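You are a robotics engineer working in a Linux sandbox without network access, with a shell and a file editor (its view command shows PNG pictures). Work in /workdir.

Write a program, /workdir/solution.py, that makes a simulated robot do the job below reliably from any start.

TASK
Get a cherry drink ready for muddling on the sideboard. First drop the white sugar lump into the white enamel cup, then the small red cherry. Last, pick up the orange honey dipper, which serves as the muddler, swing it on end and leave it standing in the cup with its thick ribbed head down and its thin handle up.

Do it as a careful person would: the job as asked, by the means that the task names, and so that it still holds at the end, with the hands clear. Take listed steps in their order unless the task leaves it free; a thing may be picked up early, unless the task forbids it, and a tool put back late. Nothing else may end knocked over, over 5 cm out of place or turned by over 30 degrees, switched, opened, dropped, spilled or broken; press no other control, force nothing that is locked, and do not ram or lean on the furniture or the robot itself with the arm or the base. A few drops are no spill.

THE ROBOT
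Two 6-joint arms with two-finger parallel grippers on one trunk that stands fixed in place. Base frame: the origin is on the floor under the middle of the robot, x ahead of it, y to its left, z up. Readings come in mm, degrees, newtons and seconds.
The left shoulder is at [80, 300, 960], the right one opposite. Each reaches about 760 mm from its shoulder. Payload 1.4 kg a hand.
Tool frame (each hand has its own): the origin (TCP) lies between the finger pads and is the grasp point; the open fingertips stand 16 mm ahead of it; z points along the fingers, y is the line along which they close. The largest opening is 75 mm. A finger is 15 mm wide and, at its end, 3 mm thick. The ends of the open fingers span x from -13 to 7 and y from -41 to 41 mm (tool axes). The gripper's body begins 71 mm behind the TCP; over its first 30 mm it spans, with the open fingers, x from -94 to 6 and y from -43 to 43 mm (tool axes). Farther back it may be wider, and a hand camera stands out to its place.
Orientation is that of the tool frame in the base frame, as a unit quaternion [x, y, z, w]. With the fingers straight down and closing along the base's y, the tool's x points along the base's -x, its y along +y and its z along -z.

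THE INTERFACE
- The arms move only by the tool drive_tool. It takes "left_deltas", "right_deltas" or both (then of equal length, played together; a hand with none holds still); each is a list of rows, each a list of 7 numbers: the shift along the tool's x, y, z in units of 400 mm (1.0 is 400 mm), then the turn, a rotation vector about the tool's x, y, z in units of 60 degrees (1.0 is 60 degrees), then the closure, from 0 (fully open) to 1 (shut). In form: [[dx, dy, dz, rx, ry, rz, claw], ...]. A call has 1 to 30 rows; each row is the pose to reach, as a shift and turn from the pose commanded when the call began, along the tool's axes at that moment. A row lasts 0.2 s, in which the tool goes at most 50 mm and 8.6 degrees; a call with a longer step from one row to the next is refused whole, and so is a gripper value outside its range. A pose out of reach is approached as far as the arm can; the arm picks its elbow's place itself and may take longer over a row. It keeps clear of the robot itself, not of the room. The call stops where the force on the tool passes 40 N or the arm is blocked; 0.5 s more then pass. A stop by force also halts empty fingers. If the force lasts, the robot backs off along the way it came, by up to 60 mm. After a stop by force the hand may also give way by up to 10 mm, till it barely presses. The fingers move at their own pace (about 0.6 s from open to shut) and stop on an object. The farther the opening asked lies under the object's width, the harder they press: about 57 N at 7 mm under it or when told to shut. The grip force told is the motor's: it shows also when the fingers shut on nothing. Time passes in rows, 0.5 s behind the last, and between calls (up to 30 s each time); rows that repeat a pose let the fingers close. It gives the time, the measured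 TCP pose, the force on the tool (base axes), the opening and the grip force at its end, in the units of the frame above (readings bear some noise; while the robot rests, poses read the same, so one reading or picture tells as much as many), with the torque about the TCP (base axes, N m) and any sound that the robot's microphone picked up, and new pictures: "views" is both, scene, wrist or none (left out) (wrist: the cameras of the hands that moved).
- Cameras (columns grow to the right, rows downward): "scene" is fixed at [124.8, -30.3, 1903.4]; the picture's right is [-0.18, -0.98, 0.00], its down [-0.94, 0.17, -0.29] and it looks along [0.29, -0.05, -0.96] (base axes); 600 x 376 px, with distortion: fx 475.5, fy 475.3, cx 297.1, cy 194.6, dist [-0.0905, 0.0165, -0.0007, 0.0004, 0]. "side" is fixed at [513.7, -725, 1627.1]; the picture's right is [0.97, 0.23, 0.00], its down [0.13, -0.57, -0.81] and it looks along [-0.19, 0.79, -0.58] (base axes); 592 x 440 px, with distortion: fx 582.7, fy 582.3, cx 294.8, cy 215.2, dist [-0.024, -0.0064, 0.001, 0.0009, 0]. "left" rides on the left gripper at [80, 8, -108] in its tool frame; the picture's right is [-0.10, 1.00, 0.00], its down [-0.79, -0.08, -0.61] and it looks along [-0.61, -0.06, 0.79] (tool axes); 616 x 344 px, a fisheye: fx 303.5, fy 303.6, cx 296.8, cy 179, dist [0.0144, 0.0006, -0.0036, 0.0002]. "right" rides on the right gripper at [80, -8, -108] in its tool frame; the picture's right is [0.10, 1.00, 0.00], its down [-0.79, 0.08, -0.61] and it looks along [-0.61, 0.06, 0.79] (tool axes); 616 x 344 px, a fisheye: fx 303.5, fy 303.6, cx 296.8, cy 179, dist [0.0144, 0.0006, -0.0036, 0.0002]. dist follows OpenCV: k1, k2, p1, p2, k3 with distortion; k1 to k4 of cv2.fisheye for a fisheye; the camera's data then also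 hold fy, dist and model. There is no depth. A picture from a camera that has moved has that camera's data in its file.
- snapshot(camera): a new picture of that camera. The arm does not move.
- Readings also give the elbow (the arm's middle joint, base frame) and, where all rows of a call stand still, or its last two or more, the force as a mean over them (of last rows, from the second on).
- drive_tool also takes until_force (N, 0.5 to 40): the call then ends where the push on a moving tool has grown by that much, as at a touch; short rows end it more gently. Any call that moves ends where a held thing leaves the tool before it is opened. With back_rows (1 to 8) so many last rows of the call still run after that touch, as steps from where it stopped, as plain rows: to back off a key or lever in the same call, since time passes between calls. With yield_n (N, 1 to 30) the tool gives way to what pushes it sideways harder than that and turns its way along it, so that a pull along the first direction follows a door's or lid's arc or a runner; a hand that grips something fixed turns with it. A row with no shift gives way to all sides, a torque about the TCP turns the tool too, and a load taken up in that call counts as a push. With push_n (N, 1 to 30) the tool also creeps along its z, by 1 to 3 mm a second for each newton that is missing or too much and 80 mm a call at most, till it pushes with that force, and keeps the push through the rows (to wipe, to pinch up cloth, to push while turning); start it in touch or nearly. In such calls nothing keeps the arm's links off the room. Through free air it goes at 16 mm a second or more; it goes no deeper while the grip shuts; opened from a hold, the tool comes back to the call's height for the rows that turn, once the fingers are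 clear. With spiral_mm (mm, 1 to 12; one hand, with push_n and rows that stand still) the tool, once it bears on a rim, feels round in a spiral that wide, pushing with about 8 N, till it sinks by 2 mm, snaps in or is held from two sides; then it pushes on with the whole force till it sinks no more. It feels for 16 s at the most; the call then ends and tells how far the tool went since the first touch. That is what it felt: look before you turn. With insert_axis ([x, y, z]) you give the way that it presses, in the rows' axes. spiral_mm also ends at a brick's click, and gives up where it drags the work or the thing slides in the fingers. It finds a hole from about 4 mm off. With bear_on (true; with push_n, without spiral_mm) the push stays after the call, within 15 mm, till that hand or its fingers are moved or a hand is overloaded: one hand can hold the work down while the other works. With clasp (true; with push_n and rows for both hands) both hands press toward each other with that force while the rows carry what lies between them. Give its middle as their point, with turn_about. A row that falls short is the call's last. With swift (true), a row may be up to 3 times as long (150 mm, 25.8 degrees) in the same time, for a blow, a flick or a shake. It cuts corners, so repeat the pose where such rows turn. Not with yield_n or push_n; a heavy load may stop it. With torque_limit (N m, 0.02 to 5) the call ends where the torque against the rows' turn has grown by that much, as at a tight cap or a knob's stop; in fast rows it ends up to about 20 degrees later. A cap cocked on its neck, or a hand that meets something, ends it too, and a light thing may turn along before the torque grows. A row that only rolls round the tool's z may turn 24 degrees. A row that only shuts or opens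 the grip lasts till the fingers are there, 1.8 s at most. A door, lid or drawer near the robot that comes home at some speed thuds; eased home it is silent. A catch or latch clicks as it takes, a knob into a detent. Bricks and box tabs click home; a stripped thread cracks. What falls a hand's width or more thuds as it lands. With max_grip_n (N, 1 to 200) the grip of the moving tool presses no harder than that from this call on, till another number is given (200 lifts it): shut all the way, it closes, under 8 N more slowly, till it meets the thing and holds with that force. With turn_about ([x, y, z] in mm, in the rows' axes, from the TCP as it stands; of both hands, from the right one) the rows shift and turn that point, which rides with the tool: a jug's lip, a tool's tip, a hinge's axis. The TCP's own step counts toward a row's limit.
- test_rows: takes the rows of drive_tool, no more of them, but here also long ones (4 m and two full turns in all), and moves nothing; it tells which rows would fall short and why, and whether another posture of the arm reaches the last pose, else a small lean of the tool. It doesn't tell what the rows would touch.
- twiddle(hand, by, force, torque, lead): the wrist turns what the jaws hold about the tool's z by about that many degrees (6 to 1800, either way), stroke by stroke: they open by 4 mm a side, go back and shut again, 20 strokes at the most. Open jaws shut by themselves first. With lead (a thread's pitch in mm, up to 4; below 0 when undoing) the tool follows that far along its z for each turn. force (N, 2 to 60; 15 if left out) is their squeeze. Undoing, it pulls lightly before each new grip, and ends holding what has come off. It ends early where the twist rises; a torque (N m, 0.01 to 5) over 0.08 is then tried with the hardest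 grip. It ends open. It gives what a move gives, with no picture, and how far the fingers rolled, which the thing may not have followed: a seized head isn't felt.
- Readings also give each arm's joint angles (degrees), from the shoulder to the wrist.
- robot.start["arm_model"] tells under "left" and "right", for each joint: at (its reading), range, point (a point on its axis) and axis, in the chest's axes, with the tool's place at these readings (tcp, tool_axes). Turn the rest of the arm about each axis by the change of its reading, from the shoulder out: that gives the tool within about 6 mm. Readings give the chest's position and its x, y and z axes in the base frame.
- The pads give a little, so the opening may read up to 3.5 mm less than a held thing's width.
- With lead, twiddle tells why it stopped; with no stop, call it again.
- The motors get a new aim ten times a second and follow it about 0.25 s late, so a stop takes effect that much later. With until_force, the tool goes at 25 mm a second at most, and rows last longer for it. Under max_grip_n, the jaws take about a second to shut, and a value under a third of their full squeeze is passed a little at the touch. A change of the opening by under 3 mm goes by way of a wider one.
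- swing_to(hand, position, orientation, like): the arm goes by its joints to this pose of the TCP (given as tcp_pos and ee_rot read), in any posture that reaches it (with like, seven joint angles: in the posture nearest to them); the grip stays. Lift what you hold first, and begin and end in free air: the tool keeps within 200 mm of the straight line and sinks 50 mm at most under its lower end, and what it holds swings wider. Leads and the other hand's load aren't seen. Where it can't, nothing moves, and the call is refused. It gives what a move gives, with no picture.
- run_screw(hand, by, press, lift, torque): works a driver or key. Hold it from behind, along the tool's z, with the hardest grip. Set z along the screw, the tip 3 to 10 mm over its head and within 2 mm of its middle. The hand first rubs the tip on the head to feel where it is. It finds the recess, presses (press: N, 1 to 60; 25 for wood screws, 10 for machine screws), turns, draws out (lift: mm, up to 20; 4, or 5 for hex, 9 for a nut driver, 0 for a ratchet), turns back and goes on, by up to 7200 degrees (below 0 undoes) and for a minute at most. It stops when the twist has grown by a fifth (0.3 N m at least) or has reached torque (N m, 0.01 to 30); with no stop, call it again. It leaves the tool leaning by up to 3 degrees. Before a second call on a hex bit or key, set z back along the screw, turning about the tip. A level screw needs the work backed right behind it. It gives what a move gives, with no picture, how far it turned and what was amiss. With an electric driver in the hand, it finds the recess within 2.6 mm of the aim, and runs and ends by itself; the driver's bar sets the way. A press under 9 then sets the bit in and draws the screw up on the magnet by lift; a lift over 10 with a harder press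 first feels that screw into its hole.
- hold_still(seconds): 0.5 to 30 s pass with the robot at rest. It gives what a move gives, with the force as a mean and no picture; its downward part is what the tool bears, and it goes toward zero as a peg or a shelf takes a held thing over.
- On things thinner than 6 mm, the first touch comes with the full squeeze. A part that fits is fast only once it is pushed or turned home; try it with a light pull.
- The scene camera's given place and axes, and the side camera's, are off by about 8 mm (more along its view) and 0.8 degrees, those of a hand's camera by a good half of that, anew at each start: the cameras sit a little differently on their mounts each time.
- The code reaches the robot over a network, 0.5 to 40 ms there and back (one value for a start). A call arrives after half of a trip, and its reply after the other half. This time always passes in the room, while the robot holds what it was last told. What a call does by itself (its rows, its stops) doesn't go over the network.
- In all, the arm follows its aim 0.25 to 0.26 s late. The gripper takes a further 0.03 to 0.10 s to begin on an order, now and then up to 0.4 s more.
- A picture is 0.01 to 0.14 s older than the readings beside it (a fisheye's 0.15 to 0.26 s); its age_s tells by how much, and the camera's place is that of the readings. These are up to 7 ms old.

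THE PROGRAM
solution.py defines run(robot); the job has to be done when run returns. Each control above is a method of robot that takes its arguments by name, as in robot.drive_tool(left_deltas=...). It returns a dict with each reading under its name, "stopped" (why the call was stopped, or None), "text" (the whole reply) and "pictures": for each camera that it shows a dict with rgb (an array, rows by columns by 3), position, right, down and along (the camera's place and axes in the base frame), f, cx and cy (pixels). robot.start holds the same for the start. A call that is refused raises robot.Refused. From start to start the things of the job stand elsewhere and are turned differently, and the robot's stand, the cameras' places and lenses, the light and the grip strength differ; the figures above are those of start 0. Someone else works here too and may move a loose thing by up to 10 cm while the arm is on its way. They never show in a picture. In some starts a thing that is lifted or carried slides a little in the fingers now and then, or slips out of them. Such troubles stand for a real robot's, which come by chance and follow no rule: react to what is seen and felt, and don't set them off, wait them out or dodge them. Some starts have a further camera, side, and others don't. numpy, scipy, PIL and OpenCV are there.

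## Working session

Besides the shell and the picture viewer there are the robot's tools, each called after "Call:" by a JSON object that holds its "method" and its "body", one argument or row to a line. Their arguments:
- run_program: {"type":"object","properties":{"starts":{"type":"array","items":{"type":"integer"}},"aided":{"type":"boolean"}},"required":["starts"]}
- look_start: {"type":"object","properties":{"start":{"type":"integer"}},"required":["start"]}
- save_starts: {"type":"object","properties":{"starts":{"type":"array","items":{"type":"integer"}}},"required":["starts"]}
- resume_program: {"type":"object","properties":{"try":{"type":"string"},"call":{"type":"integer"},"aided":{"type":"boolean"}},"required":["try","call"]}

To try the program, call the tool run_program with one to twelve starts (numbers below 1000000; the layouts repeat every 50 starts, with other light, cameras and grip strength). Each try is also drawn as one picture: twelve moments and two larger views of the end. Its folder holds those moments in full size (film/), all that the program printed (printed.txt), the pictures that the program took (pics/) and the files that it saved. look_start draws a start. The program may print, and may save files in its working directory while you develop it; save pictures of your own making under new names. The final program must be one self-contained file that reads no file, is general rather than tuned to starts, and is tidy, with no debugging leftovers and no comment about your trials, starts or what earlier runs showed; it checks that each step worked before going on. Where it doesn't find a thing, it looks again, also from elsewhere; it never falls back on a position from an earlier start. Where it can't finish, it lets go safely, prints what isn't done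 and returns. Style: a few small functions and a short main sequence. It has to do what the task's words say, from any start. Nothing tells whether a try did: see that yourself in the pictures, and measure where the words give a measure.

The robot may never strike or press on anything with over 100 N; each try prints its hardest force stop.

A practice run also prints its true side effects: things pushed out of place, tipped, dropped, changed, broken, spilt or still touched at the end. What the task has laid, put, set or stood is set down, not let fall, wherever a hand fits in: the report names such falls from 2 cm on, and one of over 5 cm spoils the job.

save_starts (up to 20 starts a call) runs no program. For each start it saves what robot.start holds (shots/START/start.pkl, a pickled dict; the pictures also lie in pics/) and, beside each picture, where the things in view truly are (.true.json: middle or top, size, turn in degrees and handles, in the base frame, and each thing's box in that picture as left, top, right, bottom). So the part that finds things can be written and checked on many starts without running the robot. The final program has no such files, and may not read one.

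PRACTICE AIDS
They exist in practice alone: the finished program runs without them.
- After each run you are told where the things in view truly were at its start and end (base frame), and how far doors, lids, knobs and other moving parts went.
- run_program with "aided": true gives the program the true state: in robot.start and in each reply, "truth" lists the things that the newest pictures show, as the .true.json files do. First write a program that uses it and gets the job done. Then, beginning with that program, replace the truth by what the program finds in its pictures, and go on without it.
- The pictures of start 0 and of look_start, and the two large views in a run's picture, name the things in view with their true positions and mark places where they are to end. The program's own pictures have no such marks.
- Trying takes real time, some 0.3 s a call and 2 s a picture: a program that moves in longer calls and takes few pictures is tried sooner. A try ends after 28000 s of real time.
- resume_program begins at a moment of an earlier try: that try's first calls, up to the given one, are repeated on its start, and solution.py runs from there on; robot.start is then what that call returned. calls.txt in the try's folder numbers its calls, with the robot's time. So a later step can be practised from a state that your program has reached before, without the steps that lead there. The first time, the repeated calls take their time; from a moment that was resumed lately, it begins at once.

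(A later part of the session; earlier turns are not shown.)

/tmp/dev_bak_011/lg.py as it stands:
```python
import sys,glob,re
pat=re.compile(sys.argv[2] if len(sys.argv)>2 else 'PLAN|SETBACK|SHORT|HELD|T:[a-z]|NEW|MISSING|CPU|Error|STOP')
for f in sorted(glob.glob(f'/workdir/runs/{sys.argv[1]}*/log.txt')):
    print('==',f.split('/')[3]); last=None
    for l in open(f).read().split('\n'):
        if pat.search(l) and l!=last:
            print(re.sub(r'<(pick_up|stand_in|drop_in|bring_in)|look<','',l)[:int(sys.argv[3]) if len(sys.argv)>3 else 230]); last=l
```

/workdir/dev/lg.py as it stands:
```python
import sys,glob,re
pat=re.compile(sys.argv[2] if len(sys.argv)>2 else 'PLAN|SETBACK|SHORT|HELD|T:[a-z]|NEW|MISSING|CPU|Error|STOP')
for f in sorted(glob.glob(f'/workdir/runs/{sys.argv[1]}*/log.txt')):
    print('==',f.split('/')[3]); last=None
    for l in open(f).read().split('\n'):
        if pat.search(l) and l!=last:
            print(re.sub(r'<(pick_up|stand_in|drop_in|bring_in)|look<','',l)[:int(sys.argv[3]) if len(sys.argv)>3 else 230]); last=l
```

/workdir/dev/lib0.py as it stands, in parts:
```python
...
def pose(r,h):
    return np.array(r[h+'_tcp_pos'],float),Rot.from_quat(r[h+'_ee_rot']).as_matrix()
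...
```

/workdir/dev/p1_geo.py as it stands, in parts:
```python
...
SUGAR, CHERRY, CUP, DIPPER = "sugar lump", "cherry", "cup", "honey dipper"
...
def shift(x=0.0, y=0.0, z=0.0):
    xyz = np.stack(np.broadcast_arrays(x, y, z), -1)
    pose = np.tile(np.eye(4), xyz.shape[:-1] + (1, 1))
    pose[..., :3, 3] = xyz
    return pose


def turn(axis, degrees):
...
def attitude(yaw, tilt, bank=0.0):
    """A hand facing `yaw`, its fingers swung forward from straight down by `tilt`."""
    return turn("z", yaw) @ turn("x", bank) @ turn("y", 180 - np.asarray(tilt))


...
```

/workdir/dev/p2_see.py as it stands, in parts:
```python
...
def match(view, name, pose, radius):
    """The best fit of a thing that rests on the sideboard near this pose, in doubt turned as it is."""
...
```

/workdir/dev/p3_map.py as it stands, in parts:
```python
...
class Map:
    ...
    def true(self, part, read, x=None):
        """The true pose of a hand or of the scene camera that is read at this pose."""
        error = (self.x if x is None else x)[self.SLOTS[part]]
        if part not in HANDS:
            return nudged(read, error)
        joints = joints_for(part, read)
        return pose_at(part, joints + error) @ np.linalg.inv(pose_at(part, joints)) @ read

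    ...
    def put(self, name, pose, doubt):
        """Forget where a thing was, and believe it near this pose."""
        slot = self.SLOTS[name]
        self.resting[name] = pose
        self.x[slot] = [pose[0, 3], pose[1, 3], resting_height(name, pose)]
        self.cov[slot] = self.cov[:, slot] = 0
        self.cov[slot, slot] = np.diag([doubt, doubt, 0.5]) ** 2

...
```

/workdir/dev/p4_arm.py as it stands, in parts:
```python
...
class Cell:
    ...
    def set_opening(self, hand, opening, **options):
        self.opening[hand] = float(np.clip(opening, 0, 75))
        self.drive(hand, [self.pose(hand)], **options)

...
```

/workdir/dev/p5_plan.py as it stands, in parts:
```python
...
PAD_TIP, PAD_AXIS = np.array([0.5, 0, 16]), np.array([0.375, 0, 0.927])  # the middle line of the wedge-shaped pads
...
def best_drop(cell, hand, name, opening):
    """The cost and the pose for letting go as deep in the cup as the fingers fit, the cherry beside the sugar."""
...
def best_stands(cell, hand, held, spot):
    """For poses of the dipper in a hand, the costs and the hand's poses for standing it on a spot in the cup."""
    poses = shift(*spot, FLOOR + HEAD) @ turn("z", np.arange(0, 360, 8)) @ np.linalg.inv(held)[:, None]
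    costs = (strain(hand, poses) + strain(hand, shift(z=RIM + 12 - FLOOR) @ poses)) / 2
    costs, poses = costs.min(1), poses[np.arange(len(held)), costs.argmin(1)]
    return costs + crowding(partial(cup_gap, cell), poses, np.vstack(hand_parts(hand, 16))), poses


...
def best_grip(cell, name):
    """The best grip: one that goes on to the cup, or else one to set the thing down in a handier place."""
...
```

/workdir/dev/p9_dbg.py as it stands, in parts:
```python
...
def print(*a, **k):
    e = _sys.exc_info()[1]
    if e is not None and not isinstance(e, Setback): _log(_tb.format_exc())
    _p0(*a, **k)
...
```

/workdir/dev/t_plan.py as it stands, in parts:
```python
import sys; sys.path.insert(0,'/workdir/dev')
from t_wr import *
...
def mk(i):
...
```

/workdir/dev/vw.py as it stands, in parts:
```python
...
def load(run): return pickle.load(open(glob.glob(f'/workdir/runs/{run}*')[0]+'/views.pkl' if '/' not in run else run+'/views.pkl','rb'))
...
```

Call:
{"method": "run_program", "body": {
  "starts": [9,15,17,19,20,21,22,23],
  "aided": true
}}

```text
start 9: the program ran to its end; ended at 282 s after 268 calls; force stops 0; side effects: none; picture: runs/016_start9/film.png
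truly, at the start (base frame, mm): sugar lump middle [449.0, 235.0, 896.0], turned -150.0 degrees; enamel cup middle [581.0, -116.0, 925.0], turned 113.0 degrees; cherry middle [573.0, 86.0, 900.0], turned 37.0 degrees; honey dipper middle [719.0, -88.0, 906.0], turned -25.0 degrees; boiled potato middle [486.0, -340.0, 913.0], turned 72.0 degrees; boiled potato dish middle [546.0, -340.0, 902.0], turned -90.0 degrees; boiled potato middle [546.0, -340.0, 913.0], turned 99.0 degrees; right sideboard drawer middle [538.0, -320.0, 774.0], slid to 0.0 (shut 0.0, open 256.0); left sideboard drawer middle [538.0, 220.0, 774.0], slid to 0.0 (shut 0.0, open 256.0); boiled potato middle [606.0, -340.0, 913.0], turned 81.0 degrees; ricer saucer middle [563.0, -490.0, 910.0], turned -90.0 degrees; potato ricer middle [579.0, -490.0, 983.0], turned -90.0 degrees
truly, at the end (base frame, mm): sugar lump middle [556.0, -142.0, 900.0], turned 142.0 degrees; enamel cup middle [555.0, -142.0, 925.0], turned 111.0 degrees; cherry middle [544.0, -126.0, 905.0], turned 12.0 degrees; honey dipper middle [558.0, -152.0, 956.0], turned -64.0 degrees; boiled potato middle [486.0, -340.0, 913.0], turned 72.0 degrees; boiled potato middle [546.0, -340.0, 913.0], turned 99.0 degrees; boiled potato dish middle [546.0, -340.0, 902.0], turned -90.0 degrees; boiled potato middle [606.0, -340.0, 913.0], turned 81.0 degrees; right sideboard drawer middle [538.0, -320.0, 774.0], slid to 0.0 (shut 0.0, open 256.0); ricer saucer middle [563.0, -490.0, 910.0], turned -90.0 degrees; left sideboard drawer middle [538.0, 220.0, 774.0], slid to 0.0 (shut 0.0, open 256.0); potato ricer middle [579.0, -490.0, 983.0], turned -90.0 degrees
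truly, parts that move: right sideboard drawer slides from 0 (shut) to 256 (open) mm: 0 at the start, 0 to 0 on the way, 0 at the end; left sideboard drawer slides from 0 (shut) to 256 (open) mm: 0 at the start, 0 to 0 on the way, 0 at the end; bay leaf drawer slides from 0 (shut) to 98 (open) mm: 0 at the start, 0 to 0 on the way, 0 at the end; potato ricer lever turns from 0 (shut) to 98 (open) degrees: 98 at the start, 98 to 98 on the way, 98 at the end; vanilla drawer slides from 0 (shut) to 98 (open) mm: 0 at the start, 0 to 0 on the way, 0 at the end; star anise drawer slides from 0 (shut) to 98 (open) mm: 0 at the start, 0 to 0 on the way, 0 at the end; nutmeg drawer slides from 0 (shut) to 98 (open) mm: 0 at the start, 0 to 0 on the way, 0 at the end; cinnamon drawer slides from 0 (shut) to 98 (open) mm: 0 at the start, 0 to 0 on the way, 0 at the end

start 15: the program ran to its end; ended at 255 s after 244 calls; force stops 0; side effects: none; picture: runs/016_start15/film.png
truly, at the start (base frame, mm): sugar lump middle [440.0, 78.0, 896.0], turned -55.0 degrees; enamel cup middle [527.0, 46.0, 925.0], turned -16.0 degrees; cherry middle [438.0, 23.0, 900.0], turned 46.0 degrees; honey dipper middle [589.0, -110.0, 906.0], turned 98.0 degrees; boiled potato middle [386.0, -390.0, 913.0], turned 72.0 degrees; boiled potato middle [446.0, -390.0, 913.0], turned 99.0 degrees; boiled potato dish middle [446.0, -390.0, 902.0], turned -90.0 degrees; ricer saucer middle [463.0, -540.0, 910.0], turned -90.0 degrees; potato ricer middle [479.0, -540.0, 983.0], turned -90.0 degrees; boiled potato middle [506.0, -390.0, 913.0], turned 81.0 degrees; left sideboard drawer middle [438.0, 170.0, 774.0], slid to 0.0 (shut 0.0, open 256.0); right sideboard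 drawer middle [438.0, -370.0, 774.0], slid to 0.0 (shut 0.0, open 256.0); potato ricer lever middle [571.0, -540.0, 1211.0], turned to 98.0 degrees (shut 0.0, open 98.0)
truly, at the end (base frame, mm): sugar lump middle [550.0, 38.0, 900.0], turned -21.0 degrees; enamel cup middle [535.0, 44.0, 925.0], turned -12.0 degrees; cherry middle [526.0, 62.0, 902.0], turned 15.0 degrees; honey dipper middle [521.0, 45.0, 951.0], turned 159.0 degrees; boiled potato middle [386.0, -390.0, 913.0], turned 72.0 degrees; boiled potato middle [446.0, -390.0, 913.0], turned 99.0 degrees; boiled potato dish middle [446.0, -390.0, 902.0], turned -90.0 degrees; boiled potato middle [506.0, -390.0, 913.0], turned 81.0 degrees; left sideboard drawer middle [438.0, 170.0, 774.0], slid to 0.0 (shut 0.0, open 256.0); right sideboard drawer middle [438.0, -370.0, 774.0], slid to 0.0 (shut 0.0, open 256.0); ricer saucer middle [463.0, -540.0, 910.0], turned -90.0 degrees; potato ricer middle [479.0, -540.0, 983.0], turned -90.0 degrees
truly, parts that move: left sideboard drawer slides from 0 (shut) to 256 (open) mm: 0 at the start, 0 to 0 on the way, 0 at the end; right sideboard drawer slides from 0 (shut) to 256 (open) mm: 0 at the start, 0 to 0 on the way, 0 at the end; potato ricer lever turns from 0 (shut) to 98 (open) degrees: 98 at the start, 98 to 98 on the way, 98 at the end; bay leaf drawer slides from 0 (shut) to 98 (open) mm: 0 at the start, 0 to 0 on the way, 0 at the end; nutmeg drawer slides from 0 (shut) to 98 (open) mm: 0 at the start, 0 to 0 on the way, 0 at the end; star anise drawer slides from 0 (shut) to 98 (open) mm: 0 at the start, 0 to 0 on the way, 0 at the end; vanilla drawer slides from 0 (shut) to 98 (open) mm: 0 at the start, 0 to 0 on the way, 0 at the end;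 cinnamon drawer slides from 0 (shut) to 98 (open) mm: 0 at the start, 0 to 0 on the way, 0 at the end
Trying again: the honey dipper is not where it was.

start 17: the program ran to its end; ended at 206 s after 200 calls; force stops 0; side effects: none; picture: runs/016_start17/film.png
truly, at the start (base frame, mm): sugar lump middle [381.0, 52.0, 896.0], turned -98.0 degrees; enamel cup middle [639.0, -50.0, 925.0], turned 59.0 degrees; cherry middle [487.0, 173.0, 900.0], turned 139.0 degrees; honey dipper middle [390.0, -219.0, 906.0], turned 133.0 degrees; boiled potato middle [436.0, -340.0, 913.0], turned 72.0 degrees; boiled potato dish middle [496.0, -340.0, 902.0], turned -90.0 degrees; boiled potato middle [496.0, -340.0, 913.0], turned 99.0 degrees; right sideboard drawer middle [488.0, -320.0, 774.0], slid to 0.0 (shut 0.0, open 256.0); left sideboard drawer middle [488.0, 220.0, 774.0], slid to 0.0 (shut 0.0, open 256.0); boiled potato middle [556.0, -340.0, 913.0], turned 81.0 degrees; ricer saucer middle [513.0, -490.0, 910.0], turned -90.0 degrees; potato ricer middle [529.0, -490.0, 983.0], turned -90.0 degrees
truly, at the end (base frame, mm): sugar lump middle [637.0, -57.0, 900.0], turned -108.0 degrees; enamel cup middle [639.0, -53.0, 925.0], turned 57.0 degrees; cherry middle [650.0, -38.0, 904.0], turned 147.0 degrees; honey dipper middle [638.0, -64.0, 956.0], turned -95.0 degrees; boiled potato middle [436.0, -340.0, 913.0], turned 72.0 degrees; boiled potato middle [496.0, -340.0, 913.0], turned 99.0 degrees; boiled potato dish middle [496.0, -340.0, 902.0], turned -90.0 degrees; boiled potato middle [556.0, -340.0, 913.0], turned 81.0 degrees; left sideboard drawer middle [488.0, 220.0, 774.0], slid to 0.0 (shut 0.0, open 256.0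); right sideboard drawer middle [488.0, -320.0, 774.0], slid to 0.0 (shut 0.0, open 256.0); ricer saucer middle [513.0, -490.0, 910.0], turned -90.0 degrees; potato ricer middle [529.0, -490.0, 983.0], turned -90.0 degrees; potato ricer lever middle [621.0, -490.0, 1211.0], turned to 98.0 degrees (shut 0.0, open 98.0)
truly, parts that move: right sideboard drawer slides from 0 (shut) to 256 (open) mm: 0 at the start, 0 to 0 on the way, 0 at the end; left sideboard drawer slides from 0 (shut) to 256 (open) mm: 0 at the start, 0 to 0 on the way, 0 at the end; potato ricer lever turns from 0 (shut) to 98 (open) degrees: 98 at the start, 98 to 98 on the way, 98 at the end; bay leaf drawer slides from 0 (shut) to 98 (open) mm: 0 at the start, 0 to 0 on the way, 0 at the end; nutmeg drawer slides from 0 (shut) to 98 (open) mm: 0 at the start, 0 to 0 on the way, 0 at the end; vanilla drawer slides from 0 (shut) to 98 (open) mm: 0 at the start, 0 to 0 on the way, 0 at the end; star anise drawer slides from 0 (shut) to 98 (open) mm: 0 at the start, 0 to 0 on the way, 0 at the end; cinnamon drawer slides from 0 (shut) to 98 (open) mm: 0 at the start, 0 to 0 on the way, 0 at the end
Trying again: the honey dipper is not where it was.

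start 19: the program ran to its end; ended at 68 s after 59 calls; force stops 0; side effects: none; picture: runs/016_start19/film.png
truly, at the start (base frame, mm): sugar lump middle [650.0, 123.0, 896.0], turned -167.0 degrees; enamel cup middle [672.0, -12.0, 925.0], turned 141.0 degrees; cherry middle [528.0, 119.0, 900.0], turned -69.0 degrees; honey dipper middle [507.0, -61.0, 906.0], turned 180.0 degrees; boiled potato middle [486.0, -340.0, 913.0], turned 72.0 degrees; boiled potato dish middle [546.0, -340.0, 902.0], turned -90.0 degrees; boiled potato middle [546.0, -340.0, 913.0], turned 99.0 degrees; right sideboard drawer middle [538.0, -320.0, 774.0], slid to 0.0 (shut 0.0, open 256.0); left sideboard drawer middle [538.0, 220.0, 774.0], slid to 0.0 (shut 0.0, open 256.0); boiled potato middle [606.0, -340.0, 913.0], turned 81.0 degrees; ricer saucer middle [563.0, -490.0, 910.0], turned -90.0 degrees; potato ricer middle [579.0, -490.0, 983.0], turned -90.0 degrees
truly, at the end (base frame, mm): sugar lump middle [711.0, 47.0, 896.0], turned -165.0 degrees; enamel cup middle [672.0, -12.0, 925.0], turned 141.0 degrees; cherry middle [528.0, 119.0, 900.0], turned -69.0 degrees; honey dipper middle [507.0, -61.0, 906.0], turned 180.0 degrees; boiled potato middle [486.0, -340.0, 913.0], turned 72.0 degrees; boiled potato middle [546.0, -340.0, 913.0], turned 99.0 degrees; boiled potato dish middle [546.0, -340.0, 902.0], turned -90.0 degrees; boiled potato middle [606.0, -340.0, 913.0], turned 81.0 degrees; left sideboard drawer middle [538.0, 220.0, 774.0], slid to 0.0 (shut 0.0, open 256.0); right sideboard drawer middle [538.0, -320.0, 774.0], slid to 0.0 (shut 0.0, open 256.0); ricer saucer middle [563.0, -490.0, 910.0], turned -90.0 degrees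; potato ricer middle [579.0, -490.0, 983.0], turned -90.0 degrees
truly, parts that move: right sideboard drawer slides from 0 (shut) to 256 (open) mm: 0 at the start, 0 to 0 on the way, 0 at the end; left sideboard drawer slides from 0 (shut) to 256 (open) mm: 0 at the start, 0 to 0 on the way, 0 at the end; bay leaf drawer slides from 0 (shut) to 98 (open) mm: 0 at the start, 0 to 0 on the way, 0 at the end; potato ricer lever turns from 0 (shut) to 98 (open) degrees: 98 at the start, 98 to 98 on the way, 98 at the end; vanilla drawer slides from 0 (shut) to 98 (open) mm: 0 at the start, 0 to 0 on the way, 0 at the end; star anise drawer slides from 0 (shut) to 98 (open) mm: 0 at the start, 0 to 0 on the way, 0 at the end; nutmeg drawer slides from 0 (shut) to 98 (open) mm: 0 at the start, 0 to 0 on the way, 0 at the end; cinnamon drawer slides from 0 (shut) to 98 (open) mm: 0 at the start, 0 to 0 on the way, 0 at the end
Trying again: the sugar lump is not where it was.
Not done: the sugar lump is not in the cup.

start 20: the program ran to its end; ended at 331 s after 318 calls; force stops 0; side effects: none; picture: runs/016_start20/film.png
truly, at the start (base frame, mm): sugar lump middle [586.0, 74.0, 896.0], turned -142.0 degrees; enamel cup middle [439.0, -33.0, 925.0], turned -138.0 degrees; cherry middle [526.0, 200.0, 900.0], turned -177.0 degrees; honey dipper middle [542.0, -195.0, 906.0], turned 42.0 degrees; boiled potato middle [486.0, -390.0, 913.0], turned 72.0 degrees; boiled potato dish middle [546.0, -390.0, 902.0], turned -90.0 degrees; boiled potato middle [546.0, -390.0, 913.0], turned 99.0 degrees; right sideboard drawer middle [538.0, -370.0, 774.0], slid to 0.0 (shut 0.0, open 256.0); left sideboard drawer middle [538.0, 170.0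, 774.0], slid to 0.0 (shut 0.0, open 256.0); boiled potato middle [606.0, -390.0, 913.0], turned 81.0 degrees; ricer saucer middle [563.0, -540.0, 910.0], turned -90.0 degrees; potato ricer middle [579.0, -540.0, 983.0], turned -90.0 degrees
truly, at the end (base frame, mm): sugar lump middle [423.0, -41.0, 900.0], turned 147.0 degrees; enamel cup middle [434.0, -35.0, 925.0], turned -139.0 degrees; cherry middle [451.0, -34.0, 904.0], turned -52.0 degrees; honey dipper middle [424.0, -35.0, 956.0], turned 81.0 degrees; boiled potato middle [486.0, -390.0, 913.0], turned 72.0 degrees; boiled potato middle [546.0, -390.0, 913.0], turned 99.0 degrees; boiled potato dish middle [546.0, -390.0, 902.0], turned -90.0 degrees; left sideboard drawer middle [538.0, 170.0, 774.0], slid to 0.0 (shut 0.0, open 256.0); boiled potato middle [606.0, -390.0, 913.0], turned 81.0 degrees; right sideboard drawer middle [538.0, -370.0, 774.0], slid to 0.0 (shut 0.0, open 256.0)
truly, parts that move: right sideboard drawer slides from 0 (shut) to 256 (open) mm: 0 at the start, 0 to 0 on the way, 0 at the end; left sideboard drawer slides from 0 (shut) to 256 (open) mm: 0 at the start, 0 to 0 on the way, 0 at the end; bay leaf drawer slides from 0 (shut) to 98 (open) mm: 0 at the start, 0 to 0 on the way, 0 at the end; potato ricer lever turns from 0 (shut) to 98 (open) degrees: 98 at the start, 98 to 98 on the way, 98 at the end; star anise drawer slides from 0 (shut) to 98 (open) mm: 0 at the start, 0 to 0 on the way, 0 at the end; vanilla drawer slides from 0 (shut) to 98 (open) mm: 0 at the start, 0 to 0 on the way, 0 at the end; nutmeg drawer slides from 0 (shut) to 98 (open) mm: 0 at the start, 0 to 0 on the way, 0 at the end; cinnamon drawer slides from 0 (shut) to 98 (open) mm: 0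 at the start, 0 to 0 on the way, 0 at the end
Trying again: the sugar lump is not where it was.
Trying again: the sugar lump is not where it was.

start 21: the program ran to its end; ended at 249 s after 242 calls; force stops 0; side effects: none; picture: runs/016_start21/film.png
truly, at the start (base frame, mm): sugar lump middle [630.0, 8.0, 896.0], turned 35.0 degrees; enamel cup middle [464.0, -36.0, 925.0], turned -160.0 degrees; cherry middle [645.0, 227.0, 900.0], turned 63.0 degrees; honey dipper middle [491.0, -249.0, 906.0], turned -72.0 degrees; boiled potato middle [486.0, -390.0, 913.0], turned 72.0 degrees; boiled potato dish middle [546.0, -390.0, 902.0], turned -90.0 degrees; boiled potato middle [546.0, -390.0, 913.0], turned 99.0 degrees; right sideboard drawer middle [538.0, -370.0, 774.0], slid to 0.0 (shut 0.0, open 256.0); left sideboard drawer middle [538.0, 170.0, 774.0], slid to 0.0 (shut 0.0, open 256.0); boiled potato middle [606.0, -390.0, 913.0], turned 81.0 degrees; ricer saucer middle [563.0, -540.0, 910.0], turned -90.0 degrees; potato ricer middle [579.0, -540.0, 983.0], turned -90.0 degrees
truly, at the end (base frame, mm): sugar lump middle [486.0, -44.0, 900.0], turned 54.0 degrees; enamel cup middle [475.0, -36.0, 925.0], turned -153.0 degrees; cherry middle [463.0, -20.0, 904.0], turned 69.0 degrees; honey dipper middle [484.0, -40.0, 956.0], turned 81.0 degrees; boiled potato middle [486.0, -390.0, 913.0], turned 72.0 degrees; boiled potato middle [546.0, -390.0, 913.0], turned 99.0 degrees; boiled potato dish middle [546.0, -390.0, 902.0], turned -90.0 degrees; left sideboard drawer middle [538.0, 170.0, 774.0], slid to 0.0 (shut 0.0, open 256.0); boiled potato middle [606.0, -390.0, 913.0], turned 81.0 degrees; right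 sideboard drawer middle [538.0, -370.0, 774.0], slid to 0.0 (shut 0.0, open 256.0)
truly, parts that move: right sideboard drawer slides from 0 (shut) to 256 (open) mm: 0 at the start, 0 to 0 on the way, 0 at the end; left sideboard drawer slides from 0 (shut) to 256 (open) mm: 0 at the start, 0 to 0 on the way, 0 at the end; bay leaf drawer slides from 0 (shut) to 98 (open) mm: 0 at the start, 0 to 0 on the way, 0 at the end; potato ricer lever turns from 0 (shut) to 98 (open) degrees: 98 at the start, 98 to 98 on the way, 98 at the end; star anise drawer slides from 0 (shut) to 98 (open) mm: 0 at the start, 0 to 0 on the way, 0 at the end; vanilla drawer slides from 0 (shut) to 98 (open) mm: 0 at the start, 0 to 0 on the way, 0 at the end; cinnamon drawer slides from 0 (shut) to 98 (open) mm: 0 at the start, 0 to 0 on the way, 0 at the end; nutmeg drawer slides from 0 (shut) to 98 (open) mm: 0 at the start, 0 to 0 on the way, 0 at the end

start 22: the program ran to its end; ended at 238 s after 230 calls; force stops 0; side effects: none; picture: runs/016_start22/film.png
truly, at the start (base frame, mm): sugar lump middle [481.0, 165.0, 896.0], turned -155.0 degrees; enamel cup middle [408.0, -72.0, 925.0], turned -132.0 degrees; cherry middle [660.0, 193.0, 900.0], turned 9.0 degrees; honey dipper middle [606.0, -180.0, 906.0], turned 93.0 degrees; boiled potato middle [436.0, -340.0, 913.0], turned 72.0 degrees; boiled potato dish middle [496.0, -340.0, 902.0], turned -90.0 degrees; boiled potato middle [496.0, -340.0, 913.0], turned 99.0 degrees; right sideboard drawer middle [488.0, -320.0, 774.0], slid to 0.0 (shut 0.0, open 256.0); left sideboard drawer middle [488.0, 220.0, 774.0], slid to 0.0 (shut 0.0, open 256.0); boiled potato middle [556.0, -340.0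, 913.0], turned 81.0 degrees; ricer saucer middle [513.0, -490.0, 910.0], turned -90.0 degrees; potato ricer middle [529.0, -490.0, 983.0], turned -90.0 degrees
truly, at the end (base frame, mm): sugar lump middle [420.0, -87.0, 900.0], turned -146.0 degrees; enamel cup middle [410.0, -78.0, 925.0], turned -132.0 degrees; cherry middle [409.0, -65.0, 905.0], turned -143.0 degrees; honey dipper middle [416.0, -88.0, 956.0], turned -149.0 degrees; boiled potato middle [436.0, -340.0, 913.0], turned 72.0 degrees; boiled potato middle [496.0, -340.0, 913.0], turned 99.0 degrees; boiled potato dish middle [496.0, -340.0, 902.0], turned -90.0 degrees; boiled potato middle [556.0, -340.0, 913.0], turned 81.0 degrees; left sideboard drawer middle [488.0, 220.0, 774.0], slid to 0.0 (shut 0.0, open 256.0); right sideboard drawer middle [488.0, -320.0, 774.0], slid to 0.0 (shut 0.0, open 256.0); ricer saucer middle [513.0, -490.0, 910.0], turned -90.0 degrees; potato ricer middle [529.0, -490.0, 983.0], turned -90.0 degrees
truly, parts that move: right sideboard drawer slides from 0 (shut) to 256 (open) mm: 0 at the start, 0 to 0 on the way, 0 at the end; left sideboard drawer slides from 0 (shut) to 256 (open) mm: 0 at the start, 0 to 0 on the way, 0 at the end; potato ricer lever turns from 0 (shut) to 98 (open) degrees: 98 at the start, 98 to 98 on the way, 98 at the end; bay leaf drawer slides from 0 (shut) to 98 (open) mm: 0 at the start, 0 to 0 on the way, 0 at the end; nutmeg drawer slides from 0 (shut) to 98 (open) mm: 0 at the start, 0 to 0 on the way, 0 at the end; vanilla drawer slides from 0 (shut) to 98 (open) mm: 0 at the start, 0 to 0 on the way, 0 at the end; star anise drawer slides from 0 (shut) to 98 (open) mm: 0 at the start, 0 to 0 on the way, 0 at the end;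 cinnamon drawer slides from 0 (shut) to 98 (open) mm: 0 at the start, 0 to 0 on the way, 0 at the end
Trying again: the honey dipper is not where it was.
Trying again: the honey dipper is not where it was.
Trying again: the honey dipper is not where it was.
Trying again: the honey dipper is not where it was.
Trying again: the honey dipper is not where it was.

start 23: the program ran to its end; ended at 200 s after 199 calls; force stops 0; side effects: none; picture: runs/016_start23/film.png
truly, at the start (base frame, mm): sugar lump middle [495.0, 92.0, 896.0], turned 46.0 degrees; enamel cup middle [444.0, -67.0, 925.0], turned 5.0 degrees; cherry middle [605.0, 204.0, 900.0], turned 42.0 degrees; honey dipper middle [348.0, -168.0, 906.0], turned 92.0 degrees; boiled potato middle [386.0, -340.0, 913.0], turned 72.0 degrees; ricer saucer middle [463.0, -490.0, 910.0], turned -90.0 degrees; boiled potato middle [446.0, -340.0, 913.0], turned 99.0 degrees; potato ricer middle [479.0, -490.0, 983.0], turned -90.0 degrees; boiled potato dish middle [446.0, -340.0, 902.0], turned -90.0 degrees; left sideboard drawer middle [438.0, 220.0, 774.0], slid to 0.0 (shut 0.0, open 256.0); boiled potato middle [506.0, -340.0, 913.0], turned 81.0 degrees; right sideboard drawer middle [438.0, -320.0, 774.0], slid to 0.0 (shut 0.0, open 256.0); potato ricer lever middle [571.0, -490.0, 1211.0], turned to 98.0 degrees (shut 0.0, open 98.0)
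truly, at the end (base frame, mm): sugar lump middle [450.0, -80.0, 900.0], turned 31.0 degrees; enamel cup middle [442.0, -70.0, 925.0], turned 7.0 degrees; cherry middle [449.0, -53.0, 902.0], turned -90.0 degrees; honey dipper middle [435.0, -82.0, 956.0], turned -150.0 degrees; boiled potato middle [386.0, -340.0, 913.0], turned 72.0 degrees; boiled potato middle [446.0, -340.0, 913.0], turned 99.0 degrees; boiled potato dish middle [446.0, -340.0, 902.0], turned -90.0 degrees; boiled potato middle [506.0, -340.0, 913.0], turned 81.0 degrees; left sideboard drawer middle [438.0, 220.0, 774.0], slid to 0.0 (shut 0.0, open 256.0); right sideboard drawer middle [438.0, -320.0, 774.0], slid to 0.0 (shut 0.0, open 256.0); ricer saucer middle [463.0, -490.0, 910.0], turned -90.0 degrees; potato ricer middle [479.0, -490.0, 983.0], turned -90.0 degrees; potato ricer lever middle [571.0, -490.0, 1211.0], turned to 98.0 degrees (shut 0.0, open 98.0)
truly, parts that move: left sideboard drawer slides from 0 (shut) to 256 (open) mm: 0 at the start, 0 to 0 on the way, 0 at the end; right sideboard drawer slides from 0 (shut) to 256 (open) mm: 0 at the start, 0 to 0 on the way, 0 at the end; potato ricer lever turns from 0 (shut) to 98 (open) degrees: 98 at the start, 98 to 98 on the way, 98 at the end; bay leaf drawer slides from 0 (shut) to 98 (open) mm: 0 at the start, 0 to 0 on the way, 0 at the end; nutmeg drawer slides from 0 (shut) to 98 (open) mm: 0 at the start, 0 to 0 on the way, 0 at the end; dried chilli drawer slides from 0 (shut) to 98 (open) mm: 0 at the start, 0 to 0 on the way, 0 at the end; vanilla drawer slides from 0 (shut) to 98 (open) mm: 0 at the start, 0 to 0 on the way, 0 at the end; star anise drawer slides from 0 (shut) to 98 (open) mm: 0 at the start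, 0 to 0 on the way, 0 at the end
Trying again: the honey dipper is not where it was.
Trying again: the honey dipper is not where it was.
```

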